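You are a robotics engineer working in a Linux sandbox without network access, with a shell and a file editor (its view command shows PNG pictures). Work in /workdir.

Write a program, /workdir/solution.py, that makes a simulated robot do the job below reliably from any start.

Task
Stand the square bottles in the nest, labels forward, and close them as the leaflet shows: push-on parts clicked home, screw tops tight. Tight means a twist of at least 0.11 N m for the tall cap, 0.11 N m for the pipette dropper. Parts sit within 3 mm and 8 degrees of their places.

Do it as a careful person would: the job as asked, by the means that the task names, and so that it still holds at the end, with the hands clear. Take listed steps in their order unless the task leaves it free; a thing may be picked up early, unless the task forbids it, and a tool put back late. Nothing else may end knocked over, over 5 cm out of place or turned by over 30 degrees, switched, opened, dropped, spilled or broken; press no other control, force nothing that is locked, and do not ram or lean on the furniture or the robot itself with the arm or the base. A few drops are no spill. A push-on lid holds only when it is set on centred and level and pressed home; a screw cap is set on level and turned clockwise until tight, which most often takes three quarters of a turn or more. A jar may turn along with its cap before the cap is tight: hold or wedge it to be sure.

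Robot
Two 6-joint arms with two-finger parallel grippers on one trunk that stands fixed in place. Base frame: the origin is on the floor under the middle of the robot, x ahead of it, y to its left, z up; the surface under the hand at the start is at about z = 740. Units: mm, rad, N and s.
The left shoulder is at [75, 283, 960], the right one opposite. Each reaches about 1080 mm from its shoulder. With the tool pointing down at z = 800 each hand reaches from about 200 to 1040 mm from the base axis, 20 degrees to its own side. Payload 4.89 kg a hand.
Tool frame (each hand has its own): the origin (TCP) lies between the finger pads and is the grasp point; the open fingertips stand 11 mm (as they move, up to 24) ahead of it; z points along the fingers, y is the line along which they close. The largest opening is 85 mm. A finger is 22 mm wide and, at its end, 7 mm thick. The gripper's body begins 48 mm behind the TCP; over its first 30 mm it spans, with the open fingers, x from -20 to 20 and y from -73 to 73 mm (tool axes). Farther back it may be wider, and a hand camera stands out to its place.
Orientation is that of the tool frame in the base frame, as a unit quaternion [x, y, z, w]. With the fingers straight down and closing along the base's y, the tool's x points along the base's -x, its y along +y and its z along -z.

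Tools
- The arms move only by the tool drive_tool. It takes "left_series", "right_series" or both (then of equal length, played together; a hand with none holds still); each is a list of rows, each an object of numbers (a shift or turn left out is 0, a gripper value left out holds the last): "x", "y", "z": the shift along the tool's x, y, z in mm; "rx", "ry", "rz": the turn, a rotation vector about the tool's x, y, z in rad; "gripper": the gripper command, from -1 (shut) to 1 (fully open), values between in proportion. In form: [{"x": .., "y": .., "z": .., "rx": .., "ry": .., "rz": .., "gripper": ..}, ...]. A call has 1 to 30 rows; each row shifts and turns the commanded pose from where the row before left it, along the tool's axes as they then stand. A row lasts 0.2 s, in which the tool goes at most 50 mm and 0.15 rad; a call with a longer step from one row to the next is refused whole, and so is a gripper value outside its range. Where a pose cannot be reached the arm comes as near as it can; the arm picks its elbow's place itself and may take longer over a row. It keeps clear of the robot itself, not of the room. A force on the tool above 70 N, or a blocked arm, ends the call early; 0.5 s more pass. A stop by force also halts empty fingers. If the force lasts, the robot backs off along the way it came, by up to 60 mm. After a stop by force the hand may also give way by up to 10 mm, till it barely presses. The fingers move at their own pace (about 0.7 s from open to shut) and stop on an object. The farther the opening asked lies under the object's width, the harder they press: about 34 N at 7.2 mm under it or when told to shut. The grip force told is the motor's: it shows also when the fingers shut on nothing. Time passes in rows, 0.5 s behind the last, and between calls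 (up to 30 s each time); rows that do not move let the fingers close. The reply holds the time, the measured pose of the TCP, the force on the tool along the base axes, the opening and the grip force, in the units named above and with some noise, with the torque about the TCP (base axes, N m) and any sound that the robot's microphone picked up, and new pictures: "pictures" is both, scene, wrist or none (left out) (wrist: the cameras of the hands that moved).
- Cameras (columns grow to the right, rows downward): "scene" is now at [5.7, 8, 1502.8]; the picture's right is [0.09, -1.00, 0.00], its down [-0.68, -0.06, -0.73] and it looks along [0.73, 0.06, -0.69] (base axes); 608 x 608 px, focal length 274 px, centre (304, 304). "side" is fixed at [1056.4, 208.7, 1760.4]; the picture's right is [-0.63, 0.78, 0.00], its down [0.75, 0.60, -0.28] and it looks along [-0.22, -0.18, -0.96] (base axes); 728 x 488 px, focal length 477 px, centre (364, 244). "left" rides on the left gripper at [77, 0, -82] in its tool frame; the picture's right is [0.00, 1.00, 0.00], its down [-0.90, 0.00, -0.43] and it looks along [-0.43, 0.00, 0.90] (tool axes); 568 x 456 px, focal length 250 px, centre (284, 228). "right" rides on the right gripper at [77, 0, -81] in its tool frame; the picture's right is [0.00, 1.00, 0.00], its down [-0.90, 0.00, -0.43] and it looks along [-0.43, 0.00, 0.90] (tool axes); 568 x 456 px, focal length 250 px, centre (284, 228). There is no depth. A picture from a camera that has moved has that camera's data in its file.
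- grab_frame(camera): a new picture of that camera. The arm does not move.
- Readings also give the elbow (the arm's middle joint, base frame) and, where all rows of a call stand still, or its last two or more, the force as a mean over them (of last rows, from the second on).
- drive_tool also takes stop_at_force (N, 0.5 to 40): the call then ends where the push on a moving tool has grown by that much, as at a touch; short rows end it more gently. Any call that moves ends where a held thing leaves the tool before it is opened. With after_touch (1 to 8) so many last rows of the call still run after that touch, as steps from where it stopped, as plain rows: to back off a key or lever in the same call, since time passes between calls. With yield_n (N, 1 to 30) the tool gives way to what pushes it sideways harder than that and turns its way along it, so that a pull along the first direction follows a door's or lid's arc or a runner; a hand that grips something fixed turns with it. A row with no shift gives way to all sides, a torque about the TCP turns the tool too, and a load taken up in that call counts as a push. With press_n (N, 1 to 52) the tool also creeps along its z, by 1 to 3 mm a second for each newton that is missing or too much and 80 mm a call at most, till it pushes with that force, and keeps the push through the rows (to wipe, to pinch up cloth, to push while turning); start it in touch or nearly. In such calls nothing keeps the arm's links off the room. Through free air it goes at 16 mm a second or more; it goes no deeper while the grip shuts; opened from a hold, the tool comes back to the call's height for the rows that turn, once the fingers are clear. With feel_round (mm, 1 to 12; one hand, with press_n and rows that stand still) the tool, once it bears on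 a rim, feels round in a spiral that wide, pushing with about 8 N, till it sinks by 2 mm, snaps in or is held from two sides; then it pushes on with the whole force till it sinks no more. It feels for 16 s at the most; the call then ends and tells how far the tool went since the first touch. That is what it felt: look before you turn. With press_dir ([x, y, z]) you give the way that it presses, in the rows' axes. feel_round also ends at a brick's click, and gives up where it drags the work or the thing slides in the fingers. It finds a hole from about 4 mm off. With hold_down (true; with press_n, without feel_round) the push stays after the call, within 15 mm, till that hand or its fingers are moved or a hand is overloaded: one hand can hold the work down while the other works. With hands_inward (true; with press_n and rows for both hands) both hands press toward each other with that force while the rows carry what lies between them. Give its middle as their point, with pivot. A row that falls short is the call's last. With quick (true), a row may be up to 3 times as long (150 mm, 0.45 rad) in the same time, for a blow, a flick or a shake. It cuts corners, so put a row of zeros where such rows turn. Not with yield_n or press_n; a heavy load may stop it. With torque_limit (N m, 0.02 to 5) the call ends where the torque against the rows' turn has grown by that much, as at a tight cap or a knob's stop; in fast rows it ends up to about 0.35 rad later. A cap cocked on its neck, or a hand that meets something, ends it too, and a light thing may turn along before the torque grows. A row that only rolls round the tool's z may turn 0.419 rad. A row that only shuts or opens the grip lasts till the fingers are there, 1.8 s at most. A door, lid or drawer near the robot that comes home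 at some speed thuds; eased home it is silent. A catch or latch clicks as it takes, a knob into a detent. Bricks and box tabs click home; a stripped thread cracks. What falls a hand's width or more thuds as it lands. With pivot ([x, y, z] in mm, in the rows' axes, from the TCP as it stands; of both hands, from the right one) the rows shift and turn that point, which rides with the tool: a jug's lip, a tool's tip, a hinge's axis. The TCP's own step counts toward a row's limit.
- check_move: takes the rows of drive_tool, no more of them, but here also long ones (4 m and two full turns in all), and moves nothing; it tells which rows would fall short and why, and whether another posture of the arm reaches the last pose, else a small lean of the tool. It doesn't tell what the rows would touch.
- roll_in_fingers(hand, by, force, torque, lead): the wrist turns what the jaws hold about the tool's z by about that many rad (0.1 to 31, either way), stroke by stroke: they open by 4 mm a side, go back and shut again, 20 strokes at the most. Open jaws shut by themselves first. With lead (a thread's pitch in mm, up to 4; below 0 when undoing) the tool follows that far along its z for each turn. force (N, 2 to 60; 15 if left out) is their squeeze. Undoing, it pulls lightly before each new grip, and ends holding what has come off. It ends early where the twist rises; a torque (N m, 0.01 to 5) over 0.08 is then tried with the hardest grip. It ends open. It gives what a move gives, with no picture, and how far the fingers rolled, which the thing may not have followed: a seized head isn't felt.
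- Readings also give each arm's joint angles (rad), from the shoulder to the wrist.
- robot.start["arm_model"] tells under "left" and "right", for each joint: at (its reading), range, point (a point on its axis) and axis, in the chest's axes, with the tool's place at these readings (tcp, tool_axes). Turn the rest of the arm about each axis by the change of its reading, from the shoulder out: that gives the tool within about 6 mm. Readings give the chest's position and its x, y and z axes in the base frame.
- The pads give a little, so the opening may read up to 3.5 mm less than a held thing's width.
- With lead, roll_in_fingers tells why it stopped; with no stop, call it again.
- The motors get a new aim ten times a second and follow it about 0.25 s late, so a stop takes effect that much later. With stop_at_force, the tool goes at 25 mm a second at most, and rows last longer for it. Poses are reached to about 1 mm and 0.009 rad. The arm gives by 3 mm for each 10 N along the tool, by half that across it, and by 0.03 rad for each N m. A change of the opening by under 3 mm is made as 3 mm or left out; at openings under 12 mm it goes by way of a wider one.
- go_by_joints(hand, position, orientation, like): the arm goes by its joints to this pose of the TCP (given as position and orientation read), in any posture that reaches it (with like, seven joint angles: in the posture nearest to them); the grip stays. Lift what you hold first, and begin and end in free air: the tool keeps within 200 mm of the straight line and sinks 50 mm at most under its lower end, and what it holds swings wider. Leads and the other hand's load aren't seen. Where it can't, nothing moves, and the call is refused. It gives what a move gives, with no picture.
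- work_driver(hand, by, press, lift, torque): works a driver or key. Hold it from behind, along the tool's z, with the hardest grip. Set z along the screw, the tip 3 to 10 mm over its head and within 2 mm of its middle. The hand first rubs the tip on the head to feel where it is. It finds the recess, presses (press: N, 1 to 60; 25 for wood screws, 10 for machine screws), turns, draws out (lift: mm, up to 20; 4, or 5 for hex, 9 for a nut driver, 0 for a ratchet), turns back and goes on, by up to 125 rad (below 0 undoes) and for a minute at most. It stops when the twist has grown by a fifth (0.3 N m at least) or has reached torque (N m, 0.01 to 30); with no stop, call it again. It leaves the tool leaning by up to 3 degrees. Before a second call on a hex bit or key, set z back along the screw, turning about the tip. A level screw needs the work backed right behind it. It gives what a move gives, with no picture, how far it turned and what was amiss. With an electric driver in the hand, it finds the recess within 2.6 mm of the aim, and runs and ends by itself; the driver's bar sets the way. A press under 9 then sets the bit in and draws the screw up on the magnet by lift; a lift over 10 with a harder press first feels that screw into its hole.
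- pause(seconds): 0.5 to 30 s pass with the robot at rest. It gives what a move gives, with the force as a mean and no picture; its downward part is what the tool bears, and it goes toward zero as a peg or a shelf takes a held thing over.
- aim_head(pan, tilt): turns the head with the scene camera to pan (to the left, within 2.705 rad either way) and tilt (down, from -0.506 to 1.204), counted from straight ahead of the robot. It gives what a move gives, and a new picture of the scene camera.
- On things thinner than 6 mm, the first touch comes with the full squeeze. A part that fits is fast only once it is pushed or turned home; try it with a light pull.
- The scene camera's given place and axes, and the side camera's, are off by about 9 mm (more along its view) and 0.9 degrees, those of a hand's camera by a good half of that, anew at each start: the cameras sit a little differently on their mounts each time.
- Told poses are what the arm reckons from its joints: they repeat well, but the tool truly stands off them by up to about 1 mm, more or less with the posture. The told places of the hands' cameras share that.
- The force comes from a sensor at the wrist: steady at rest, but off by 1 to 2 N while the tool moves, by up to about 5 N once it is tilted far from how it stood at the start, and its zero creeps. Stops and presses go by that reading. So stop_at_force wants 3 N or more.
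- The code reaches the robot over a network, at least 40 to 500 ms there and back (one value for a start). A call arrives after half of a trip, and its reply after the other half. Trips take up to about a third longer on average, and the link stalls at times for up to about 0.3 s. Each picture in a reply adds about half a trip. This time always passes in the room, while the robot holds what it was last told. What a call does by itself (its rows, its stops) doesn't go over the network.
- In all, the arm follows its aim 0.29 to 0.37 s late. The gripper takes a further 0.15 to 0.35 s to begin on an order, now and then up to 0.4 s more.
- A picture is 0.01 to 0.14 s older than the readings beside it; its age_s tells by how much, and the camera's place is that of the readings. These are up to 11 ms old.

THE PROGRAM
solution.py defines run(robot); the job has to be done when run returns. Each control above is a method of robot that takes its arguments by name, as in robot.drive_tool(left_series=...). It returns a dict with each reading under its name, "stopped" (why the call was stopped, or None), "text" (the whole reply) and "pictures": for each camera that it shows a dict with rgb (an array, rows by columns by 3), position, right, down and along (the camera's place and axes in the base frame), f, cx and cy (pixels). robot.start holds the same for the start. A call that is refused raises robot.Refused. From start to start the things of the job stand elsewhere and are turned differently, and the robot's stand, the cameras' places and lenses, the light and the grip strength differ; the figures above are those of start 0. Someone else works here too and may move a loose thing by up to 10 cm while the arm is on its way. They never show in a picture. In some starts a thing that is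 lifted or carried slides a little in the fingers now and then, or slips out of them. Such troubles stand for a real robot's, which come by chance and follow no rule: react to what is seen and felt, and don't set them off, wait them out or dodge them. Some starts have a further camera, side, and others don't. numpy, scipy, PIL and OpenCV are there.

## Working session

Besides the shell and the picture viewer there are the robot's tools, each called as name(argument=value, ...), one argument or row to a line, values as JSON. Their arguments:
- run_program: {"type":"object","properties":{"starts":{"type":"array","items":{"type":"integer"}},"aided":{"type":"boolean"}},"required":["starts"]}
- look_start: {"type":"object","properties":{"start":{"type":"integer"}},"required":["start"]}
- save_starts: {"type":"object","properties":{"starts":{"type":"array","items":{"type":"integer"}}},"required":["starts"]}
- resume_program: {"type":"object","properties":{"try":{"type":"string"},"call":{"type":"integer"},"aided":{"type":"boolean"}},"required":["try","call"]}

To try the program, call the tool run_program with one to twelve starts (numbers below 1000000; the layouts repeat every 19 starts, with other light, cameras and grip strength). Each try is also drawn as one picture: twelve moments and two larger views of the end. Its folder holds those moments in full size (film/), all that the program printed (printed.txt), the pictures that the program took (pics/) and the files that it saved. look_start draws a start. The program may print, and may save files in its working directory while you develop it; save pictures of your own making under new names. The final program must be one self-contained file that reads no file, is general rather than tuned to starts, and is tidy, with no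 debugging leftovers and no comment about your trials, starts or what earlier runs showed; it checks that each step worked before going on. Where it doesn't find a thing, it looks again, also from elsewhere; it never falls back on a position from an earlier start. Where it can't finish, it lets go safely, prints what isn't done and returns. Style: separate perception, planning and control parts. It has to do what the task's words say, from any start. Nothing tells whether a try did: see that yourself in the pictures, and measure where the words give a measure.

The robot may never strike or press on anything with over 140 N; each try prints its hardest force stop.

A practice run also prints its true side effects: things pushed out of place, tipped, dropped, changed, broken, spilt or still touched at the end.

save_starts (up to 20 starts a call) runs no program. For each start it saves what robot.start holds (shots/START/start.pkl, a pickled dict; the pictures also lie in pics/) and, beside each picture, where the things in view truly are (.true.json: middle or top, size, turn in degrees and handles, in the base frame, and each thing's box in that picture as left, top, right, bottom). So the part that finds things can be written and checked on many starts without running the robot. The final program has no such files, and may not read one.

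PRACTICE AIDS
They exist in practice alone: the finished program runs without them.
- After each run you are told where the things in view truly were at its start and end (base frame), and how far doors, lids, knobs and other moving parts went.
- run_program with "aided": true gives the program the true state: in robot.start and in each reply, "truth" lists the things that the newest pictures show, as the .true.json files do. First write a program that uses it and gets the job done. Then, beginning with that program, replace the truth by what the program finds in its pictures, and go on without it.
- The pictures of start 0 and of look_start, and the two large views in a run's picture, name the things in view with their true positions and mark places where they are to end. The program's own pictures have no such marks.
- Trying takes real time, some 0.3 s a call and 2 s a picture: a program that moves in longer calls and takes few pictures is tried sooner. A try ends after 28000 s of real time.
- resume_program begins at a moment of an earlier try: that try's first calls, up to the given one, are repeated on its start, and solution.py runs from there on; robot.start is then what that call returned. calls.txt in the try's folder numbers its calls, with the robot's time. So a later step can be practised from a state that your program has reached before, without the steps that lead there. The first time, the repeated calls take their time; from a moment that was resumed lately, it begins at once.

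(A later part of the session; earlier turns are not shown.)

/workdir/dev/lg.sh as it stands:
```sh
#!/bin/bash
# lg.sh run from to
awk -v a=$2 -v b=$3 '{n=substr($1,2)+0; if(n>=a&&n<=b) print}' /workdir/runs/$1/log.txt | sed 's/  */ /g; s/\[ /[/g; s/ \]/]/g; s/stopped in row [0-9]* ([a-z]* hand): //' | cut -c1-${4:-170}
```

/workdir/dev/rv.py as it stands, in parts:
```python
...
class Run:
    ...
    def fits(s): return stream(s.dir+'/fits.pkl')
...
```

```bash
cd /workdir && cat src/b_models.py src/c1_camera.py
```

```text
# ======================================================================================================
# Models: the hand, the things of the job and their surroundings
# ======================================================================================================

HANDS = ("left", "right")
OTHER = {"left": "right", "right": "left"}
FULL_OPENING = 85.0
PAD_HALF_WIDTH, PAD_THICKNESS, PAD_LENGTH = 11.0, 7.5, 37.5
CAMERA_MOUNT = frame(spin(EZ, 90) @ spin(EX, -25.5), (77.0, 0.0, -81.3))


def fingertip(opening):
    """How far the fingertips stand ahead of the TCP."""
    return np.interp(opening, [0, 14, 21, 29, 37, 45, 55, 70, 85], [23.8, 24.2, 24, 23.5, 22.8, 21.8, 20, 16.4, 10.9])


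@lru_cache(maxsize=None)
def hand_balls(opening):
    """Centres (in the tool frame) and radii of balls that cover the gripper and its camera."""
    tip, inner = fingertip(opening), opening / 2
    knuckle, heel = np.array([inner + 8, tip - 44]), np.array([inner + 25, tip - 50])
    crank = np.array([60 + 0.04 * opening, -64 - 0.26 * opening])
    balls = []
    for side in (-1, 1):
        balls += [(x, side * (inner + 3.75), z, 3.75) for x in (-7.3, 0, 7.3) for z in tip - np.linspace(3.7, 35, 6)]
        balls += [(x, side * y, tip, 0) for x in (-11, 0, 11) for y in (inner, inner + PAD_THICKNESS)]
        balls += [(k * x, side * inner, tip - z, 0) for k in (-1, 1) for x, z in ((5, 0), (11, 5), (11, 10), (11, 16))]
        balls += [(x, side * y, z, 7.5) for x in (-12, 0, 12) for y, z in np.linspace(knuckle, (13, -77), 5)[:-1]]
        balls += [(x, side * y, z, 9) for x in (-7, 7) for y, z in np.linspace(heel, crank, 4)]
    balls += [(x, y, -62, 14) for x in (-8, 8) for y in (-14, 0, 14)]
    balls += [(0, y, -88, 33) for y in (-12, 12)]
    balls += [(0, 0, z, 41) for z in np.linspace(-115, -250, 6)] + [(0, 0, -283, 47)]
    balls += [(82, y, -98, 20) for y in (-5, 5)] + [(58, 0, -108, 18)]
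    balls = np.array(balls, float)
    return balls[:, :3], balls[:, 3]


def hand_solids(opening):
    """Boxes (in the tool frame) for the parts of the gripper that hide things from a camera."""
    tip, inner = fingertip(opening), opening / 2
    solids = [Solid.between((-21, -30, -75), (21, 30, -47)), Solid.between((-39, -39, -300), (39, 39, -75), 39)]
    for side in (-1, 1):
        solids += [Solid.between((-11, side * inner, tip - 38), (11, side * (inner + PAD_THICKNESS), tip)),
                   Solid.between((-8, side * (inner + 7), tip - 40), (8, side * (inner + 13), tip - 5))]
        knuckle, heel = (0, side * (inner + 8), tip - 44), (0, side * (inner + 25), tip - 50)
        crank = (0, side * (60 + 0.04 * opening), -64 - 0.26 * opening)
        for a, b, half_width in ((knuckle, (0, side * 13, -77), 19.5), (knuckle, heel, 14), (heel, crank, 14)):
            a, b = np.array(a), np.array(b)
            solids.append(Solid(frame(axes_from(b - a, EX), (a + b) / 2), (half_width, 7, length(b - a) / 2 + 6)))
    return solids


class Shape:
    """A body made of rings around its z axis, from the bottom up.

    A ring is (height, half width, paint of the band that follows) and is a circle, unless a fourth number
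    gives the radius of its corners. `stretch` draws all rings out along y; between the heights of `label`, any
    side may be white.
    """

    SIDES = 32

    def __init__(self, rings, blocks=(), stretch=0.0, label=()):
        self.heights, self.halves = np.array([r[:2] for r in rings], float).T
        self.corners = np.array([max(r[3], 0.1) if len(r) > 3 else r[1] for r in rings], float)
        self.paints = np.array([PAINTS.index(r[2]) if r[2] else -1 for r in rings[:-1]])
        self.stretch, self.label, self.height, self.radius = stretch, label, self.heights[-1], self.halves.max()
        widest = self.heights[self.halves == self.radius]
        self.waist = (widest[0] + widest[-1]) / 2
        self.solids = [Solid.between((-half, -half - stretch, low), (half, half + stretch, high), corner)
                       for low, high, half, corner in blocks]
        around = heading((np.arange(self.SIDES) + 0.5) * 360 / self.SIDES)
        straight = (self.halves - self.corners)[:, None, None] * (EX + EY) + stretch * EY
        corners = straight * np.sign(around) + self.corners[:, None, None] * around + self.heights[:, None, None] * EZ
        self._build_faces(corners)
        self._build_edges(corners)

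    def _build_faces(self, corners):
        following = np.roll(corners, -1, 1)
        self.quads = np.stack([corners[:-1], following[:-1], following[1:], corners[1:]], 2).reshape(-1, 4, 3)
        areas = np.cross(self.quads[:, 2] - self.quads[:, 0], self.quads[:, 3] - self.quads[:, 1]) / 2
        self.face_centres, self.face_normals, self.face_areas = self.quads.mean(1), unit(areas), length(areas)
        self.face_paints = np.repeat(self.paints, self.SIDES)

    def _build_edges(self, corners):
        faces = np.arange(len(self.quads)).reshape(-1, self.SIDES)
        upright = (corners[:-1], corners[1:], faces, np.roll(faces, 1, 1))
        level = (corners[1:-1], np.roll(corners, -1, 1)[1:-1], faces[:-1], faces[1:])
        self.edge_ends = np.concatenate([np.stack(e[:2], 2).reshape(-1, 2, 3) for e in (upright, level)])
        self.edge_faces = np.concatenate([np.stack(e[2:], 2).reshape(-1, 2) for e in (upright, level)])

    def middle(self, pose):
        return carry(pose, self.height / 2 * EZ)

    def holds(self, points, depth=0.0):
        """Whether points lie inside by more than depth."""
        z = points[..., 2]
        half, corner = np.interp(z, self.heights, self.halves), np.interp(z, self.heights, self.corners)
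        outside = corner_distance(np.abs(points[..., 0]) - half + corner,
                                  np.abs(points[..., 1]) - half - self.stretch + corner) - corner
        return (outside < -depth) & (z > depth) & (z < self.height - depth)

    @lru_cache(maxsize=None)
    def skin(self, count):
        """Points spread evenly over the surface, with their normals and paints."""
        shares = (np.arange(count) + 0.5) / count
        faces = np.searchsorted(np.cumsum(self.face_areas) / self.face_areas.sum(), shares)
        s, t = (np.arange(count)[:, None] * 0.618034) % 1, (np.arange(count)[:, None] * 0.754878) % 1
        a, b, c, d = np.swapaxes(self.quads[faces], 0, 1)
        return (a + t * (b - a)) * (1 - s) + (d + t * (c - d)) * s, self.face_normals[faces], self.face_paints[faces]


# Clusters of each paint's looks: share, then mean and spread of lightness, of redness and of yellowness.
COLOURS = {
    "board": [(.76, 295, 8, 4, 1, 26, 2), (.15, 268, 20, 5, 1.2, 28, 2.5), (.09, 299, 8, 2, 1.5, 21, 3)],
    "table": [(.92, 233, 11, -1, 1, -3, 2), (.06, 236, 10, 2, 1.2, 1, 2), (.02, 202, 13, 0, 1.2, -1, 2.7)],
    "mat": [(.89, 236, 9, -11, 1.3, 3, 2), (.07, 244, 8, -8, 1.3, 5, 2.1), (.03, 213, 19, -9, 1.6, 4, 2)],
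    "white": [(.56, 313, 11, 0, 1, 2, 2.2), (.33, 284, 23, 1, 1, 5, 2.5), (.11, 270, 25, 3, 1.1, 12, 3.8)],
    "black": [(.63, 192, 28, 0.5, 1, 1, 2), (.21, 150, 50, 2, 1.3, 8, 5.2), (.15, 165, 35, 5, 1.4, 22, 5.1)],
    "amber": [(.64, 184, 17, 21, 2.1, 49, 4.2), (.18, 212, 33, 14, 3.5, 31, 8.7), (.18, 193, 12, 26, 1.5, 56, 3.2)],
    "blue": [(.46, 205, 25, -9, 1.7, -71, 5.7), (.28, 216, 19, -5, 1.3, -54, 5.7), (.25, 214, 34, -2, 1.3, -36, 7.6)],
    "green": [(.54, 194, 16, -21, 5.1, 19, 3.9), (.4, 179, 14, -14, 3.1, 30, 2.8), (.06, 239, 20, -11, 3, 9, 2.9)],
    "red": [(.4, 209, 26, 38, 4.1, 47, 3.9), (.3, 244, 11, 34, 2.3, 38, 2.9), (.3, 257, 14, 27, 3.9, 32, 3.7)],
    "gold": [(.42, 230, 39, 11, 1.7, 54, 5.2), (.31, 249, 55, 4, 2.5, 29, 13.6), (.27, 211, 23, 15, 1.9, 67, 5.6)],
    "steel": [(.43, 243, 42, 1, 1.2, 6, 3.8), (.34, 303, 17, 0, 1, 1, 2.1), (.23, 245, 22, 4, 1.3, 21, 6.2)],
}
PAINTS = tuple(COLOURS)
GROUND_COLOURS = np.array([(218, 194, 130), (88, 91, 95), (82, 119, 96)], np.float32)


def bottle_shape(paint):
    return Shape([(0, 0, paint), (0, 16.8, paint, 3.5), (1.5, 18.3, paint, 5), (59, 18.3, paint, 5),
                  (63, 17, paint, 7), (68, 12.5, paint, 10.5), (70, 10.7, paint), (86, 10.7, paint),
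                  (86, 7.8, None), (86, 0, None)], [(0, 66, 18.5, 5), (66, 86, 11.6, 11.6)], label=(26, 56))


SHAPES = {
    "amber bottle": bottle_shape("amber"),
    "blue bottle": bottle_shape("blue"),
    "green bottle": bottle_shape("green"),
    "drip insert": Shape([(0, 0, "white"), (0, 5.7, "white"), (2.5, 7.5, "white"), (11, 7.5, "white"),
                          (11, 10.5, "white"), (13.4, 10.5, "white"), (13.4, 6.5, "white"), (21.5, 6.5, "white"),
                          (26, 2.3, "white"), (26, 0, None)],
                         [(0, 11, 7.5, 7.5), (11, 13.4, 10.5, 10.5), (13.4, 26, 6.5, 6.5)]),
    "tall cap": Shape([(0, 0, None), (0, 12, "black"), (0, 14.4, "black"), (32, 14.4, "black"), (33, 13.4, "black"),
                       (33, 0, None)], [(0, 33, 14.5, 14.5)]),
    "pour spout": Shape([(0, 0, "black"), (0, 5.7, "black"), (2.5, 7.5, "black"), (16, 7.5, "steel"),
                         (16, 12.4, "steel"), (26, 12.4, "steel"), (26, 4.8, "steel"), (59, 2.9, "steel"),
                         (60, 2, "steel"), (60, 0, None)],
                        [(0, 16, 7.5, 7.5), (16, 26, 12.5, 12.5), (26, 60, 4.5, 4.5)]),
    "dust cap": Shape([(0, 0, None), (0, 4.5, "red"), (0, 7.3, "red"), (17.5, 7.3, "red"), (19, 6, "red"),
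                       (19, 0, None)], [(0, 19, 7.4, 7.4)]),
    "pipette dropper": Shape([(0, 0, "white"), (0, 1.7, "white"), (10, 3.7, "white"), (51, 3.7, None),
                              (51, 12, "gold"), (51, 14.3, "gold"), (70, 14.3, "gold"), (72, 12.5, "gold"),
                              (72, 7, "black"), (86, 7, "black"), (91, 5.5, "black"), (94, 3.3, "black"),
                              (95, 0, None)], [(0, 51, 3.7, 3.7), (51, 72, 14.5, 14.5), (72, 95, 7, 7)]),
}
BOTTLES = ("amber bottle", "blue bottle", "green bottle")

# Marks tell which way round a thing is. Each is a light point, a dark point beside it and the way that they face.
AROUND = heading(np.arange(0, 360, 20))
LABEL_MARKS = ([((18.3, y, 29), (18.3, y, 24), EX) for y in (-9, -3, 3, 9)]
               + [((18.3, y, 54), (18.3, y, 58), EX) for y in (-9, 0, 9)]
               + [((18.3, 11.5 * side, z), (17.8, 15.7 * side, z), EX) for side in (-1, 1) for z in (31, 37, 47)])
MARKS = {name: LABEL_MARKS for name in BOTTLES}
MARKS["tall cap"] = [(12.9 * out, 6 * out, -EZ) for out in AROUND]
MARKS["dust cap"] = ([(7.3 * out + 12.5 * EZ, 7.3 * out + 15.3 * EZ, out) for out in AROUND]
                     + [(6.2 * out, 1.5 * out, -EZ) for out in AROUND[::3]])
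# The contrast under which marks count as absent, that over which they count as present, and the most that counts.
CONTRASTS = {"tall cap": (0.28, 0.55, 1.5), "dust cap": (0.03, 0.09, 0.6), **dict.fromkeys(BOTTLES, (0.12, 0.25, 0.6))}


def lookalikes(name):
    """The turns of a thing within its own frame that leave its outline as it is, and so call for its marks."""
    if name in BOTTLES:
        return frame(spin(EZ, [0, 90, 180, 270]))
    flipped = frame(spin(EX, 180), SHAPES[name].height * EZ)
    return np.array([np.eye(4), flipped] if name in MARKS else [np.eye(4)])


# The board's frame lies on the table under its middle, with x toward its front; the nest's lies under the nest.
BOARD = Shape([(0, 0, "board"), (0, 140, "board", 12), (8, 140, "board", 12), (8, 0, None)], [(0, 8, 140, 12)], 180)
BOARD_TOP = Shape([(0, 0, None), (0, 140, None, 12), (8, 140, "board", 12), (8, 0, None)], stretch=180)
NEST_FOOT = Shape([(0, 0, None), (0, 40, None, 0), (8, 40, "white", 0), (8, 0, None)], [(0, 8, 40, 0)], 75)
NEST = Shape([(8, 0, None), (8, 34, None, 0), (10, 34, "white", 0), (36, 34, "white", 0), (36, 0, None)],
             [(8, 36, 34, 0)], 76)
NEST_ON_BOARD = frame(at=(20, 0, BOARD.height))
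HOLDERS = [Solid.between((x - r, y - r, 8), (x + r, y + r, 8 + h), r)
           for x, y, r, h in ((0, 170, 12.5, 17), (75, 170, 12.5, 12), (-80, 210, 14, 52))]
TABLE = Solid.between((-400, -640, -200), (420, 500, 0))
SIDE_BENCH = [Solid.between((-420, 452, -200), (900, 1200, 164)), Solid.between((-330, 485, 160), (350, 1000, 212)),
              Solid.between((170, 475, 160), (350, 1000, 234))]
TABLE_HEIGHT = 740.0
WORK_AREA = (-290, 330), (-580, 450)

# The leaflet's frame lies in the middle of its printed face, with z out of it and x toward its foot.
LEAFLET = Shape([(0, 0, "white"), (0, 151.5, "white", 0), (1, 151.5, "white", 0), (1, 0, None)],
                [(-3, 1, 152, 0)], 58.5)
LEAFLET_UPRIGHT, LEAFLET_ON_ITS_BACK = frame(spin(EY, 60.5), (21.4, 0, 134)), frame(spin(EY, -36), (0, 0, 106))
LEAFLET_BALANCE = 60.0  # the x over which its weight lies when it is on its back
LEAFLET.solids += [solid.placed(inverse(LEAFLET_UPRIGHT)) for solid in (
    Solid.between((-97, -210, 0), (96, 210, 4)),
    *(Solid.between((-95 + 0.15 * z, -145, 0), (94 - 0.57 * z, 145, z)) for z in (45, 90, 135, 180, 225)))]


@dataclass
class Step:
    """How one thing goes into its place. Heights are in the thing's own frame, the seat in its base's."""
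    base: str
    seat: tuple
    entry: float        # how far above its seat it begins to overlap its base
    rest: float         # how far above its seat it rests before it is fastened
    band: tuple         # the heights between which it is gripped
    spare: tuple = ()   # the width and the heights of another part, by which it can be moved
    fastening: str = ""
    ledge: tuple = ()   # the height on which the fingertips press it home, and their opening for that
    after: tuple = ()   # what has to be in place first, apart from its base


# The steps in the leaflet's order.
STEPS = {
    "amber bottle": Step("nest", (0, -75, 14), 22, 0, (30, 59), (21.4, 71, 86)),
    "blue bottle": Step("nest", (0, 0, 14), 22, 0, (30, 59), (21.4, 71, 86)),
    "green bottle": Step("nest", (0, 75, 14), 22, 0, (30, 59), (21.4, 71, 86)),
    "drip insert": Step("amber bottle", (0, 0, 75.4), 11, 1.7, (11, 13.4), (), "push", (26, 0)),
    "tall cap": Step("amber bottle", (0, 0, 72.5), 29, 4, (2, 32), (), "screw", after=("drip insert",)),
    "pour spout": Step("blue bottle", (0, 0, 70.2), 16, 1.7, (16, 26), (8, 32, 50), "push", (26, 15)),
    "dust cap": Step("pour spout", (0, 0, 45.4), 15, 1.7, (0, 17.5), (), "push", (19, 0)),
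    "pipette dropper": Step("green bottle", (0, 0, 22.5), 64, 4, (51, 70), (14, 74, 88), "screw"),
}
POCKET_PLAY, THREAD_PITCH, TIGHTENING_TORQUE = 1.2, 3.2, 0.28
# ======================================================================================================
# Perception: cameras and pictures
# ======================================================================================================

@dataclass
class Lens:
    """What is known of a camera."""
    mount: np.ndarray                   # its place on its carrier
    zoom: float = 1.0
    bias: np.ndarray = (0.0, 0.0, 0.0)  # of the carrier's told place
    cast: np.ndarray = 1.0              # the gain of each colour


def picture_pose(picture):
    """The told pose of the camera that took a picture."""
    u, _, v = np.linalg.svd(np.stack([picture["right"], picture["down"], picture["along"]], 1))
    return frame(u @ v, picture["position"])


def sample(image, pixels):
    """An image's values at an array of (column, row) places."""
    flat = pixels.reshape(-1, 2).astype(np.float32)
    rows = np.pad(flat, ((0, 256 - len(flat) % 256), (0, 0))).reshape(-1, 256, 2)
    values = np.concatenate([cv2.remap(image, rows[i:i + 30000], None, cv2.INTER_LINEAR,
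                                       borderMode=cv2.BORDER_REPLICATE) for i in range(0, len(rows), 30000)])
    return values.reshape((-1,) + image.shape[2:])[:len(flat)].reshape(pixels.shape[:-1] + image.shape[2:])


def paint_likelihoods(rgb):
    """How well each paint explains each of a list of colours."""
    red, green, blue = rgb.T
    total = red + green + blue + 30
    looks = 100 * np.stack([np.log(total / 30), (red - green) / total, (red + green - 2 * blue) / total], 1)
    result = 0
    for clusters in np.swapaxes(np.array(list(COLOURS.values()), np.float32), 0, 1):
        share, mean, spread = clusters[:, 0], clusters[:, 1::2], clusters[:, 2::2]
        squares = looks ** 2 @ spread.T ** -2 - 2 * looks @ (mean / spread ** 2).T + ((mean / spread) ** 2).sum(1)
        result = result + share / spread.prod(1) / np.square(np.square(np.square(1 + squares / 13)))
    return result


def colour_cast(views):
    """A camera's gain of each colour, from the commonest hue of the grey table in front of the robot."""
    points = np.stack(grid(np.arange(350, 1050, 22), np.arange(-450, 400, 22), [TABLE_HEIGHT]), 1)
    colours = [sample(view.smooth, view.project(points))[view.contains(view.project(points)) & ~hidden(view, points)]
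               for view in views]
    ratios = np.vstack(colours + 8 * [GROUND_COLOURS[1]]) / GROUND_COLOURS[1]
    ratios = ratios[np.abs(ratios.mean(1) - 1.15) < 0.6]
    hues = ratios / ratios.mean(1, keepdims=True)
    hues = hues[length((hues - 1) / [0.33, 0.09, 0.33]) < 1]
    alike = length(hues[::3, None] - hues) < 0.03
    return np.median(hues[alike[alike.sum(1).argmax()]], 0)


def balanced(image, cast):
    """An image without its colour cast. Burnt-out channels are made up as those of a white or a yellow thing."""
    burnt = np.moveaxis(np.clip((image - 245) / 7, 0, 1), 2, 0)
    red, green, blue = np.moveaxis(image / cast, 2, 0)
    green = green + burnt[1] * np.maximum(np.where(blue < 0.86 * green, 1.47 * blue, blue) - green, 0)
    red = red + burnt[0] * np.maximum(green * (0.75 + 0.25 * np.minimum(green / (blue + 1), 1.6)) - red, 0)
    return np.stack([red, green, blue + burnt[2] * np.maximum(0.97 * green - blue, 0)], -1)


def exposed(image):
    """An image with its exposure set so that board, table and mat are as light as usual."""
    colours, gain = image[::9, ::9].reshape(-1, 3), 1.0
    for _ in range(3):
        chances = paint_likelihoods(colours / gain)[:, :len(GROUND_COLOURS)]
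        ratios = colours.sum(1) / GROUND_COLOURS.sum(1)[chances.argmax(1)]
        gain = float(np.median(np.append(ratios[chances.max(1) > 2e-6], np.ones(40))))
    return image / gain


def paint_evidence(image):
    """For each pixel and paint, from 0 to 255: does the paint explain it better than the background near it does?"""
    chances = paint_likelihoods(exposed(image).reshape(-1, 3)).reshape(image.shape[:2] + (-1,))
    coarse = chances[2::4, 2::4]
    shares = cv2.GaussianBlur(coarse[..., :4] / (coarse.sum(-1, keepdims=True) + 1e-7), (0, 0), 8)
    background = np.einsum("ijk,ijk->ij", chances[..., :4], cv2.resize(shares, image.shape[1::-1]))
    background += chances @ np.full(len(PAINTS), 0.06, np.float32) + 1e-6
    return (255 * chances / (chances + background[..., None])).astype(np.uint8)


class View:
    """A picture with its camera, and the parts of the robot (in the carrier's frame) that hide things in it."""

    def __init__(self, picture, carrier, lens, screens=()):
        self.rgb, self.carrier, self.lens, self.screens = picture["rgb"], carrier, lens, screens
        self.told_focal = picture["f"]
        self.centre = np.array([picture["cx"], picture["cy"]]) - 0.5
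        self.size = np.array(self.rgb.shape[1::-1])
        self.smooth = cv2.GaussianBlur(self.rgb.astype(np.float32), (0, 0), 0.6)

    @cached_property
    def evidence(self):
        return np.ascontiguousarray(np.moveaxis(paint_evidence(balanced(self.smooth, self.lens.cast)), 2, 0))

    def paint_at(self, pixels, paints):
        """The evidence, from 0 to 1, for the paints (given by their numbers) at the pixels."""
        result = np.zeros(pixels.shape[:-1])
        for paint in set(np.ravel(paints)) - {-1}:
            chosen = np.broadcast_to(np.equal(paints, paint), result.shape)
            result[chosen] = sample(self.evidence[paint], pixels[chosen]) / 255
        return result

    @property
    def tool(self):
        return shifted(self.carrier, self.lens.bias)

    @property
    def pose(self):
        return self.tool @ self.lens.mount

    @property
    def eye(self):
        return self.pose[:3, 3]

    @property
    def focal(self):
        return self.told_focal * self.lens.zoom

    def project(self, points):
        pose = self.pose
        local = (points - pose[:3, 3]) @ pose[:3, :3]
        return np.clip(local[..., :2] / np.maximum(local[..., 2:], 1e-3) * self.focal, -9e3, 9e3) + self.centre

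    def contains(self, pixels, border=3):
        return ((pixels >= border) & (pixels <= self.size - 1 - border)).all(-1)

    def on_level(self, pixels, z):
        """Where the rays through pixels meet a level plane."""
        flat = (np.asarray(pixels, float) - self.centre) / self.focal
        rays = np.concatenate([flat, np.ones_like(flat[..., :1])], -1) @ self.pose[:3, :3].T
        return self.eye + rays * (z - self.eye[2]) / np.minimum(rays[..., 2:], -1e-3)
```

```bash
cd /workdir && cat src/c3_fitting.py; sed -n 110,204p src/c4_search.py
```

```text
# ======================================================================================================
# Perception: fitting the outlines of models to edges in pictures
# ======================================================================================================

def hidden(view, points, solids=()):
    """Whether the grippers or any of the solids stand between the points and the camera."""
    eye, to_tool = view.eye, inverse(view.tool)
    result = np.zeros(len(points), bool)
    for group, pts, at in ((solids, points, eye), (view.screens, carry(to_tool, points), carry(to_tool, eye))):
        ways = unit(pts - at)
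        for solid in group:
            to_solid, size = solid.pose[:3, 3] - at, sum(h * h for h in solid.half)
            near = np.flatnonzero(((ways @ to_solid) ** 2 > to_solid @ to_solid - size) & ~result)
            if len(near):
                result[near] = solid.blocks(pts[near], at)
    return result


def outline(view, shape, pose, solids=(), spacing=2.0):
    """Visible points of a shape's silhouette and paint borders.

    Gives the points in the shape's frame, their outward normals in the picture, the paints on their inner and outer
    side (-1 for whatever lies behind) and the share of a full sample that each stands for.
    """
    eye = carry(inverse(pose), view.eye)
    facing = (((eye - shape.face_centres) * shape.face_normals).sum(1) > 0)[shape.edge_faces]
    faces = np.where(facing[:, :1], shape.edge_faces, shape.edge_faces[:, ::-1])
    paints, rim = shape.face_paints[faces], facing[:, 0] != facing[:, 1]
    border = facing.all(1) & (paints[:, 0] != paints[:, 1]) & (paints[:, 1] >= 0)
    ends = view.project(carry(pose, shape.edge_ends))
    spans = np.minimum(length(ends[:, 1] - ends[:, 0]), 700) / spacing
    counts = np.where((rim | border) & (paints[:, 0] >= 0) & (spans > 0.02), np.ceil(spans), 0).astype(int)
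    edge = np.repeat(np.arange(len(counts)), counts)
    along = (np.arange(len(edge)) - (np.cumsum(counts) - counts)[edge] + 0.5) / counts[edge]
    tangent = shape.edge_ends[edge, 1] - shape.edge_ends[edge, 0]
    points = shape.edge_ends[edge, 0] + along[:, None] * tangent
    pixels = view.project(carry(pose, points))
    normals = unit((view.project(carry(pose, points + 0.1 * unit(tangent))) - pixels)[:, ::-1] * [1, -1])
    inner = view.project(carry(pose, points + 0.1 * unit(shape.face_centres[faces[edge, 0]] - points))) - pixels
    normals *= -np.sign((normals * inner).sum(1))[:, None]
    rays = points + np.geomspace(1, 70, 14)[:, None, None] * unit(eye - points)
    keep = view.contains(pixels, 5) & ~shape.holds(rays, 0.15).any(0)
    world, camera = carry(pose, points[keep]), view.pose
    aside = 2.5 * (normals[keep] @ camera[:3, :2].T) * length(world - view.eye)[:, None] / view.focal
    world = world + 3 * unit(view.eye - world)
    keep[keep] = ~hidden(view, np.vstack([world + aside, world - aside]), solids).reshape(2, -1).any(0)
    paints = np.stack([paints[edge, 0], np.where(rim[edge], -1, paints[edge, 1])], 1)
    return points[keep], normals[keep], paints[keep], (spans[edge] / counts[edge])[keep]


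class Edges:
    """The edges that a picture shows within some reach (in pixels) of a shape's outline."""

    STEP = 0.5

    def __init__(self, view, shape, pose, reach, solids=(), spacing=2.0):
        self.view = view
        self.points, self.normals, paints, self.shares = outline(view, shape, pose, solids, spacing)
        pixels = view.project(carry(pose, self.points))
        steps = np.arange(-reach - 2, reach + 2.01, self.STEP)
        lines = pixels[:, None] + steps[:, None] * self.normals[:, None]
        colours = sample(view.smooth, lines)
        slope = length(colours[:, 2:] - colours[:, :-2])
        before, here, after = slope[:, 2:-4], slope[:, 3:-3], slope[:, 4:-2]
        inner, outer = view.paint_at(lines, paints[:, :1]), view.paint_at(lines, paints[:, 1:])
        inner, outer = np.minimum(1.7 * inner, 1), np.minimum(1.7 * outer, 1)
        outer = np.where(paints[:, 1:] < 0, 1 - inner, outer)
        worth = (0.1 + 0.9 * inner[:, :-8]) * (0.1 + 0.9 * outer[:, 8:]) * here ** 2 / (here ** 2 + 7.0 ** 2)
        worth *= (here >= before) & (here > after)
        best = (worth * np.sqrt(here) * np.exp(-0.5 * (steps[4:-4] / reach) ** 2)).argmax(1)
        at = np.arange(len(best)), best
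        peak = 0.5 * (after[at] - before[at]) / np.maximum(2 * here[at] - before[at] - after[at], 1e-6)
        self.places = (pixels * self.normals).sum(1) + steps[4:-4][best] + self.STEP * np.clip(peak, -0.5, 0.5)
        self.worth = worth[at]

    def misfit(self, pose):
        """How far, in pixels, each edge lies outside the outline at this pose."""
        return self.places - (self.view.project(carry(pose, self.points)) * self.normals).sum(1)

    def support(self, pose, swell=0.0):
        """How well, from 0 to 1, each edge bears out the outline at this pose, swollen by some pixels."""
        return np.exp(-0.5 * ((self.misfit(pose) - swell) / 0.8) ** 2) * np.minimum(3 * self.worth, 1)


def improve(misfit, weights, values, spreads, scale, rounds=3):
    """Robust Gauss-Newton steps. The values are drawn toward zero, each as its spread allows."""
    spreads = np.asarray(spreads, float)
    for _ in range(rounds):
        errors = misfit(values)
        slopes = np.stack([(misfit(values + step) - errors) / 1e-3 for step in 1e-3 * np.eye(len(values))], 1)
        robust = weights / (1 + (errors / scale) ** 2) ** 2
        normal = slopes.T @ (robust[:, None] * slopes) + np.diag(spreads ** -2)
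        values = values - np.linalg.solve(normal, slopes.T @ (robust * errors) + values / spreads ** 2)
    return values


def nudged(pose, values, about, axes=np.eye(3)):
    """A pose shifted by three values (mm) along the axes and turned by three more (degrees) about a point."""
    rotation = Rotation.from_rotvec(axes @ np.radians(values[3:6])).as_matrix()
    return shifted(turned_about(pose, about, rotation), axes @ values[:3])


def fit_pose(views, shape, pose, spreads, reaches=(5, 3, 2), solids=(), axes=np.eye(3), spacing=2.0):
    """The pose at which the shape's outline fits the views, and the share of the outline that edges then bear out.

    The spreads tell how far the pose may be off along and about the axes.
    """
    about, values = shape.middle(pose), np.zeros(7)
    for reach in reaches:
        found = [Edges(view, shape, nudged(pose, values, about, axes), reach, solids, spacing) for view in views]
        shares, worth = np.concatenate([e.shares for e in found]), np.concatenate([e.worth for e in found])
        if shares.sum() < 5:
            return pose, 0.0

        def misfit(v):
            moved = nudged(pose, v, about, axes)
            return np.concatenate([edges.misfit(moved) for edges in found]) - v[6]

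        values = improve(misfit, 2 * shares * worth, values, [*spreads, 0.3], max(0.45 * reach, 0.9))
    pose = nudged(pose, values, about, axes)
    return pose, np.average(np.concatenate([edges.support(pose, values[6]) for edges in found]), weights=shares)


def weakest_support(views, shape, pose, solids):
    """The share of the outline that edges bear out on those two opposite sides where they do so least."""
    ways, borne_out, total = heading(np.arange(0, 180, 20)), 0.0, 1.0
    for view in views:
        edges = Edges(view, shape, pose, 2, solids)
        along = (edges.normals[:, ::-1] * [1, -1]) @ view.pose[:3, :2].T
        across = unit(np.cross(along, carry(pose, edges.points) - view.eye) * [1, 1, 0])
        weights = edges.shares * (ways @ across.T) ** 6
        borne_out, total = borne_out + weights @ edges.support(pose), total + weights.sum(1)
    return np.min(borne_out / total)


def calibrate(views, board, solids, reaches):
    """Adjusts the lens of one hand's views till the board and the nest fit in all of them; gives the board's pose."""
    lens = views[0].lens
    offset = inverse(CAMERA_MOUNT) @ lens.mount
    values = np.concatenate([offset[:3, 3], np.degrees(turn_between(CAMERA_MOUNT, lens.mount)),
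                             [100 * (lens.zoom - 1)], np.zeros(15)])
    spreads = [4, 4, 8, .6, .6, .6] + [.4] + [20, 20, 3, .03, .03, 3] + [3, 3, .05, .01, .01, 1] + [.3, .3, .3]

    def poses(v):
        lens.mount, lens.zoom = CAMERA_MOUNT @ nudged(np.eye(4), v[:6], np.zeros(3)), 1 + v[6] / 100
        moved = nudged(board, v[7:13], board[:3, 3])
        nest = nudged(moved @ NEST_ON_BOARD, v[13:19], board[:3, 3])
        return moved, nest, nest

    for reach in reaches:
        now = poses(values)
        with_nest = [*solids, NEST.solids[0].placed(now[1])]
        found = [(k, Edges(view, shape, now[k], reach, solids if shape is NEST else with_nest, 6)) for view in views
                 for k, shape in enumerate((BOARD_TOP, NEST, NEST_FOOT))]

        def misfit(v):
            moved = poses(v)
            return np.concatenate([edges.misfit(moved[k]) - v[19 + k] for k, edges in found])

        weights = np.concatenate([edges.shares * edges.worth for _, edges in found])
        values = improve(misfit, weights, values, spreads, max(0.4 * reach, 0.7))
    return poses(values)[1] @ inverse(NEST_ON_BOARD)


def anchored(view, shape, pose, solids):
    """A copy of a view whose camera is shifted a little, so that a thing of known pose shows just where it should."""
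    seen, _ = fit_pose([view], shape, pose, [1, 1, 0.1, 0.01, 0.01, 0.01], (3, 2), solids,
                       axes_from(shape.middle(pose) - view.eye, EX + 0.1 * EY))
    view = copy.copy(view)
    view.carrier = shifted(view.carrier, (pose - seen)[:3, 3])
    return view


def fit_held(views, shape, tool, pose, solids):
    """The pose of a thing between the pads, where it may have slid or swung, and the support for it."""
    across, pads = tool[:3, 1], carry(tool, 12 * EZ)

    def fit(start, reaches):
        return fit_pose(views, shape, start, [4, 1, 4, 3, 15, 3], reaches, solids, tool[:3, :3])

    def starts(swings, slides):
        return [shifted(turned_about(pose, pads, spin(across, swing)), tool[:3, :3] @ (x, 0, z))
                for swing, x, z in zip(*grid(swings, slides, slides))]

    best = max((fit(start, (7, 4, 2, 2)) for start in starts((0, -15, 15), [0])), key=SECOND)
    if best[1] < 0.5:
        rough = sorted((fit(start, (9, 5)) for start in starts(range(-80, 81, 20), (-9, 0, 9))), key=SECOND)
        best = max([best] + [fit(start, (7, 4, 2, 2)) for start, _ in rough[-6:]], key=SECOND)
    return best
        seed, _ = climb(partial(score, band=16), seed, np.zeros(3), spreads, 3)
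        found.append(climb(partial(score, band=7), seed, np.zeros(3), spreads, 6))
    return found


def find_board(views):
    x, y, turn = grid(np.arange(450, 1000, 20), np.arange(-340, 341, 20), np.arange(-40, 41, 8))
    poses = frame(spin(EZ, turn), np.stack([x, y, 0 * x + TABLE_HEIGHT], 1))
    return max(find_plates(views, BOARD, "board", poses, [12, 12, 0, 0, 0, 3], 4), key=SECOND)


def find_leaflet(views, scene):
    """The leaflet's pose, upright or on its back, and the share of its outline that edges bear out."""
    x, y, turn = grid(np.arange(-380, 300, 25), np.arange(-450, 451, 25), np.arange(0, 360, 10))
    places = scene.board @ frame(spin(EZ, turn), np.stack([x, y, 0 * x], 1))
    fits = []
    for posture, lean in ((LEAFLET_UPRIGHT, 0.01), (LEAFLET_ON_ITS_BACK, 2)):
        spreads = [15, 15, 4 * lean, lean, lean, 5]
        for pose, score in find_plates(views, LEAFLET, "white", places @ posture, spreads, 16):
            pose, support = fit_pose(views, LEAFLET, pose, spreads, (14, 8, 5, 3, 2), spacing=8)
            fits.append((score, pose, support * (angle_between(pose[2, :3], posture[2, :3]) < 11)))
    trace("plates", fits)
    return max(fits, key=lambda fit: fit[0] * fit[2] ** 2)[1:]


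def find_nest(views, scene):
    """The nest's pose: the one that is noted, unless the views bear another one out clearly better."""
    def around(pose, shifts, turns):
        x, y, turn = grid(shifts, shifts, turns)
        return pose @ frame(spin(EZ, turn), np.stack([x, y, 0 * x], 1))

    def fit(start, spread=5.0):
        trial = copy.deepcopy(scene)
        trial.move_nest(start)
        return fit_pose(views, NEST, start, spread * np.array([1, 1, 0.05, 0.002, 0.002, 0.5]), (5, 3, 2),
                        trial.things(), spacing=5)

    poses = around(scene.nest, range(-110, 111, 10), range(-30, 31, 6))
    rough = max(find_plates(views, NEST, "white", poses, [6, 6, 0, 0, 0, 3], 2), key=SECOND)[0]
    nest, support = max(map(fit, [scene.nest, *around(rough, range(-12, 13, 6), (-3, 0, 3))]), key=SECOND)
    trace("nest", (inverse(scene.nest) @ nest)[:2, 3], 57.3 * nest[1, 0], support, fit(scene.nest, 0.05)[1])
    return nest if support > max(fit(scene.nest, 0.05)[1] + 0.15, 0.4) else scene.nest


def find_tipped(views, name, scene):
    """The pose of a seated bottle if the views show that it has been tipped in its pocket; else None."""
    seat = scene.seat(name)
    mouth = carry(seat, SHAPES[name].height * EZ)

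    def fit(start):
        solids = [s.placed(start @ inverse(seat)) if length(s.pose[:3, 3] - mouth) < 50 else s
                  for s in scene.screens(name)]
        return fit_pose(views, SHAPES[name], start, [3, 3, 3, 4, 4, 4], (6, 4, 2, 2), solids)

    starts = [seat] + [seat @ frame(spin(axis, lean), 7 * EZ) for axis in AROUND[::2] for lean in (10, 20)]
    pose, support = max(map(fit, starts), key=SECOND)
    trace("tipped", name, views, pose, support, seat)
    return pose if angle_between(pose[:3, 2], EZ) > 5 else None


def work_area(scene, step):
    """A grid of points on the table."""
    x, y = np.meshgrid(*(np.arange(*span, step) for span in WORK_AREA), indexing="ij")
    return carry(scene.board, np.stack([x, y, 0 * x], -1))


def mean_evidence(sights, points, paint):
    """The evidence for a paint at the points, averaged over the views that show them, near views counting most."""
    total, weights = 0, 1e-3
    for sight in sights:
        evidence, seen = sight.paint_at(points, paint)
        weight = seen * (200 / length(points - sight.view.eye)) ** 2
        total, weights = total + weight * evidence, weights + weight
    return (total / (weights + 0.1)).astype(np.float32)


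def find_clutter(views, scene):
    """Cylinders that cover a cloth or the like beside the board."""
    step = 5
    points = work_area(scene, step) + 20 * EZ
    sights = [Sight(view, points[0, 0, 2], scene.screens("clutter")) for view in views]
    pale = (mean_evidence(sights, points, PAINTS.index("white")) > 0.3) & (scene.ground(points) <= scene.board[2, 3])
    pale &= np.min([solid.distance(points) for solid in scene.screens("clutter")], 0) > 5
    pale = cv2.morphologyEx(pale.astype(np.uint8), cv2.MORPH_CLOSE, np.ones((3, 3)))
    depth, solids = step * cv2.distanceTransform(pale, cv2.DIST_L2, 5), []
    while depth.max() > 19 and len(solids) < 12:
        radius, centre = min(depth.max(), 90), points.reshape(-1, 3)[depth.argmax()]
        solids.append(Solid(frame(at=centre), (radius, radius, min(radius + 5, 55)), radius))
        depth[length(points - centre) + depth < radius + 18] = 0
    return solids


def paint_score(sights, shape, poses):
    """For each pose, the mean evidence for the shape's paints over the area that it would cover in the views."""
    points, normals, paints = shape.skin(90)
```

```bash
cd /workdir && for r in runs/034_*; do echo -n "$(basename $r): "; grep BEGIN $r/log.txt | awk '{print $3}' | uniq -c | awk '{printf "%s%s ",$2,$1}'; echo; done; bash dev/lg.sh 034_start1013 190 275 150
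```

```text
034_start1007: amber2 blue2 green2 drip3 tall3 pour3 dust3 pipette2 
034_start1010: amber2 blue2 green2 drip3 tall2 pour3 dust3 pipette3 
034_start1011: amber2 blue2 green2 drip3 tall2 pour3 dust3 pipette3 
034_start1013: amber2 blue2 green3 drip5 tall2 pour3 dust3 pipette2 
034_start1014: uncover1 amber2 blue2 green2 drip2 tall2 pour2 dust3 pipette2 
034_start1015: amber2 blue2 green2 drip3 tall2 pour2 dust3 pipette7 
034_start1018: amber4 blue3 green2 drip3 tall2 pour2 dust3 pipette4 
034_start1020: amber2 blue4 green2 drip3 tall2 pour4 dust2 pipette3 
034_start1022: uncover1 amber5 blue2 green2 drip3 tall2 pour3 dust3 pipette2 
034_start1024: amber4 blue2 green2 drip3 tall2 pour2 dust2 pipette3 
034_start1025: amber2 blue2 green2 drip3 tall2 pour2 dust2 pipette4 
034_start1033: uncover1 amber2 blue2 green2 drip2 tall2 pour2 dust3 pipette2 
#190 seen drip n1 s0.42 at [708.4 -280.7 758.4] tilt 89 d [-1.6 0.7 -2.4] 1° err [0.4 0.3 -0.6] 90
#192 seen drip n1 s0.49 at [708.6 -280.9 758.6] tilt 89 d [0.1 -0.2 0.2] 0° err [0.6 0.1 -0.4] 90
#192 plan right final lean 35 waist [-5.3 -0. 19.5] w 21/36 c38 goal [740. -137. 843.] z [0.3 0.5 -0.8]
#196 pre drip n1 s0.64 at [708.5 -281.1 758.4] tilt 89 d [-0. -0.2 -0.2] 0° err [0.5 -0.1 -0.6] 90
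#198 shut [0.3 -0.3 -0.1]: F [0.6 -0.7 0.6] w 20.7 | 
#204 held drip n2 s0.59 at [739.3 -137.5 877.8] tilt 5 d [-0.5 -0.3 1.] 6° err [-0.7 -0.5 -0.2] 1
#204 TROUBLE it sits askew in the fingers @ ['set_in', '_replan']
#208 down [0.4 -0.3 -2.]: F [0.9 -0.6 1.] w 20.5 | touch
#210 BEGIN drip insert real 618 cpu 60 sim 656
#223 nest [-0.1 0.] -0.014869151999193272 0.7418807541687564 0.7299539027412248
#223 tipped amber n4 s0.70 at [740.4 -135.7 804.9] tilt 0 d [0.3 -0. 0.] 0° err [0.4 -0.7 -0.1] 0
#223 tipped blue n4 s0.71 at [739.9 -60.4 804.6] tilt 0 d [-0.2 0.3 -0.3] 0° err [-0.1 -0.4 -0.4] 0
#223 tipped green n4 s0.71 at [740.2 14.8 805.] tilt 1 d [0.1 0.5 0.1] 1° err [0.2 -0.2 -0.] 0
#225 seen drip n1 s0.51 at [710.6 -277.6 758.5] tilt 68 d [0.3 3.9 -2.3] 22° err [-0.4 0.4 -0.5] 70
#227 seen drip n1 s0.45 at [710.7 -277.8 758.8] tilt 69 d [0.1 -0.3 0.3] 1° err [-0.3 0.2 -0.2] 70
#227 plan right final lean 20 waist [5.3 0. 18.] w 21/36 c23 goal [740. -137. 843.] z [0.3 -0.1 -0.9]
#230 pre drip n1 s0.53 at [710.7 -277.8 758.7] tilt 69 d [0. -0. -0.1] 0° err [-0.3 0.2 -0.3] 70
#234 shut [-0.2 0.1 -0.]: F [0.9 -1.2 0.6] w 20.5 | 
#241 held drip n2 s0.64 at [740. -137.6 878.7] tilt 6 d [0.6 -0.7 1.3] 6° err [0. -0.6 0.7] 2
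#241 TROUBLE it sits askew in the fingers @ ['set_in', '_replan']
#241 TROUBLE it sits askew in the fingers @ ['_replan']
#245 BEGIN drip insert real 715 cpu 70 sim 776
#258 nest [-0. 0.1] -0.03009436948658275 0.7274449416960779 0.7185452300050779
#258 tipped amber n4 s0.68 at [740.3 -135.9 805.2] tilt 1 d [0.2 -0.2 0.3] 1° err [0.3 -0.9 0.2] 0
#258 tipped blue n4 s0.70 at [739.9 -60.5 804.4] tilt 0 d [-0.3 0.1 -0.4] 0° err [-0.1 -0.5 -0.6] 0
#258 tipped green n4 s0.73 at [740.2 14.7 804.8] tilt 0 d [0.1 0.4 -0.1] 0° err [0.2 -0.3 -0.2] 0
#260 seen drip n1 s0.48 at [710.1 -278.3 758.5] tilt 68 d [0.1 1.5 0.2] 5° err [0.1 0.7 -0.5] 70
#262 seen drip n1 s0.45 at [710.2 -278.3 758.5] tilt 69 d [0.1 0. 0.] 2° err [0.2 0.7 -0.5] 70
#262 plan right final lean 10 waist [-5.3 -0. 18.] w 21/36 c27 goal [740. -137. 843.] z [0.2 -0.1 -1.]
#266 pre drip n1 s0.60 at [710.1 -278.6 758.3] tilt 68 d [-0.1 -0.3 -0.2] 1° err [0.1 0.4 -0.7] 70
#270 shut [-0.3 -0. -0.3]: F [1. -1.3 0.4] w 20.5 | 
```

```bash
cd /workdir && bash dev/lg.sh 034_start1015 325 450 150
```

```text
#326 down [-0.4 -0.3 -0.9]: F [-0.3 -1.6 2.] w 28.4 | touch
#328 BEGIN pipette dropper real 962 cpu 70 sim 1019
#331 seen pipet n1 s0.41 at [728.4 -48.8 763.7] tilt 89 d [0.1 -1.1 -0.9] 1° err [0.4 -0.8 1.7] 90
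#333 seen pipet n1 s0.45 at [727.9 -45.8 760.1] tilt 84 d [-0.5 3. -3.6] 5° err [-0.1 2.2 -1.9] 90
#333 plan right final lean 20 waist [-2.7 0. 12.5] w 29/44 c20 goal [840. 114. 784.] z [0.2 0.2 -0.9]
#336 pre pipet n1 s0.59 at [727.8 -46. 760.3] tilt 85 d [-0.1 -0.2 0.2] 1° err [-0.2 2. -1.7] 90
#339 shut [0.4 0.2 0.5]: F [0.3 0.1 0.9] w 28.4 | 
#341 !! the held thing left the tool; the commanded pose is now the measured one
#341 TROUBLE the held thing left the tool; the commanded pose is now the measured one @ ['set_in', '_carry_to', 'reach', 'go', 'follow']
#341 BEGIN pipette dropper real 993 cpu 73 sim 1062
#353 nest [-0.2 -0.2] -0.07100074972828732 0.8051633931935714 0.6692705734544534
#353 tipped amber n4 s0.77 at [840.7 -35.7 805.7] tilt 1 d [0.1 -0.2 0.9] 1° err [0.7 -0.7 0.7] 0
#353 tipped blue n4 s0.76 at [841. 39.5 806.4] tilt 2 d [0.4 0.1 1.6] 2° err [0. -0.5 1.4] 0
#353 tipped green n4 s0.67 at [840.1 114.2 804.8] tilt 1 d [-0.6 -0.2 -0.1] 1° err [1.1 -0.8 -0.2] 0
#355 seen pipet n1 s0.41 at [707.8 -57.8 763.1] tilt 89 d [-60.2 25.9 1.] 69° err [0.8 -0.8 1.1] 90
#357 seen pipet n1 s0.45 at [706.5 -55.2 761.] tilt 86 d [-1.3 2.5 -2.2] 4° err [-0.5 1.8 -1.] 90
#357 plan right final lean 20 waist [-2.7 0. 12.5] w 29/44 c19 goal [840. 114. 784.] z [0.2 0.2 -0.9]
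#361 pre pipet n1 s0.64 at [706.4 -55.5 760.9] tilt 87 d [-0.1 -0.3 -0.1] 1° err [-0.6 1.5 -1.1] 90
#365 shut [0.5 -0.6 0.4]: F [-0.1 0.6 0.9] w 28.4 | 
#371 held pipet n2 s0.51 at [833.3 110.6 916.5] tilt 4 d [-3.8 -3.8 5.6] 4° err [-0.7 -1.4 0.5] 7
#371 TROUBLE it sits askew in the fingers @ ['set_in', '_replan']
#375 down [-1.8 -0.3 -0.3]: F [0.3 1.2 1.8] w 28.4 | touch
#377 BEGIN pipette dropper real 1114 cpu 85 sim 1192
#390 nest [-0.1 -0.2] -0.04542714869161001 0.6461551059276451 0.6314496177427436
#390 tipped amber n4 s0.77 at [840.9 -35.7 806.2] tilt 1 d [0.3 -0.1 1.3] 1° err [0.9 -0.7 1.2] 0
#390 tipped blue n4 s0.76 at [841.1 39.4 805.9] tilt 1 d [0.4 -0. 1.1] 1° err [0.1 -0.6 0.9] 0
#390 tipped green n4 s0.68 at [839.9 114.1 805.3] tilt 1 d [-0.8 -0.3 0.4] 1° err [0.9 -0.9 0.3] 0
#392 seen pipet n1 s0.42 at [726.8 -47.7 763.8] tilt 89 d [-1.5 0. -0.8] 1° err [0.8 -1.7 1.8] 90
#394 seen pipet n1 s0.41 at [726. -44.5 760.2] tilt 84 d [-0.7 3.2 -3.6] 5° err [0. 1.5 -1.8] 90
#394 plan right final lean 27 waist [-2.7 0. 12.5] w 29/44 c60 goal [840. 114. 784.] z [0.4 0.1 -0.9]
#398 pre pipet n1 s0.59 at [725.8 -44.6 760.4] tilt 85 d [-0.2 -0.1 0.2] 1° err [-0.2 1.4 -1.6] 90
#402 shut [-0.3 0.6 -0.1]: F [-0.4 0.5 1.1] w 28.4 | 
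#409 held pipet n2 s0.49 at [836.4 113.8 913.6] tilt 9 d [-1.9 -1. 2.9] 10° err [0.4 -0.2 -1.4] 9
#409 TROUBLE it sits askew in the fingers @ ['set_in', '_replan']
#413 down [-0.4 0.4 -3.1]: F [0.4 1.4 1.8] w 28.4 | touch
#415 BEGIN pipette dropper real 1231 cpu 97 sim 1328
#429 nest [-0. -0.1] -0.07397600737929885 0.6493241249293297 0.6458066938907857
#429 tipped amber n4 s0.77 at [840.8 -35.7 805.9] tilt 1 d [0.3 -0.1 1.] 1° err [0.8 -0.7 0.9] 0
#429 tipped blue n4 s0.76 at [841. 39.4 805.9] tilt 2 d [0.3 -0. 1.1] 2° err [-0. -0.6 0.9] 0
#429 tipped green n4 s0.67 at [840. 114.3 805.1] tilt 1 d [-0.7 -0.1 0.2] 1° err [1. -0.7 0.1] 0
#431 seen pipet n1 s0.43 at [728.9 -49.4 763.7] tilt 89 d [0.6 -1.7 -0.9] 1° err [0.9 -1.4 1.7] 90
#433 seen pipet n1 s0.42 at [728.1 -46.5 760.2] tilt 84 d [-0.7 2.9 -3.4] 5° err [0.1 1.5 -1.8] 90
#433 plan right final lean 35 waist [0. 0. 17.5] w 29/44 c70 goal [840. 114. 784.] z [0.6 0.1 -0.8]
#436 pre pipet n1 s0.52 at [728.2 -46.9 760.5] tilt 87 d [0.1 -0.4 0.2] 3° err [0.2 1.1 -1.5] 90
#440 shut [1. 0.1 -0.3]: F [-0.2 0.5 1.] w 28.4 | 
#447 held pipet n2 s0.61 at [837.4 113.1 911.8] tilt 6 d [-2.8 -1.1 1.3] 6° err [-0.6 -1.9 -1.2] 4
#447 TROUBLE it sits askew in the fingers @ ['set_in', '_replan']
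```

```bash
cd /workdir && grep -n "fits" dev/hooks.py | cut -c1-260; cat > dev/t21.py <<'EOF'
from rv import *
for run,ns in (('034_start1015',(371,409,447)),('034_start1013',(204,241)),('034_start1018',(395,)),('034_start1025',(305,)),('034_start1022',(206,))):
    R=Run(run);F=R.fits()
    for n in ns:
        f=[x for x in F if x[0]==n and x[1]=='held'] if isinstance(F[0],tuple) else [x for x in F if x['n']==n]
        print(run,n,type(f[-1]),[ (k if isinstance(f[-1],dict) else type(k)) for k in f[-1]]);break
    break
EOF
cd dev; OMP_NUM_THREADS=1 python3 t21.py
```

```text
61:        with open('fits.pkl','ab') as f: pickle.dump((rig.robot.n,tag,name,len(views),P,sup,Q),f)
034_start1015 371 <class 'tuple'> [<class 'int'>, <class 'str'>, <class 'str'>, <class 'int'>, <class 'numpy.ndarray'>, <class 'numpy.float64'>, <class 'numpy.ndarray'>]
```

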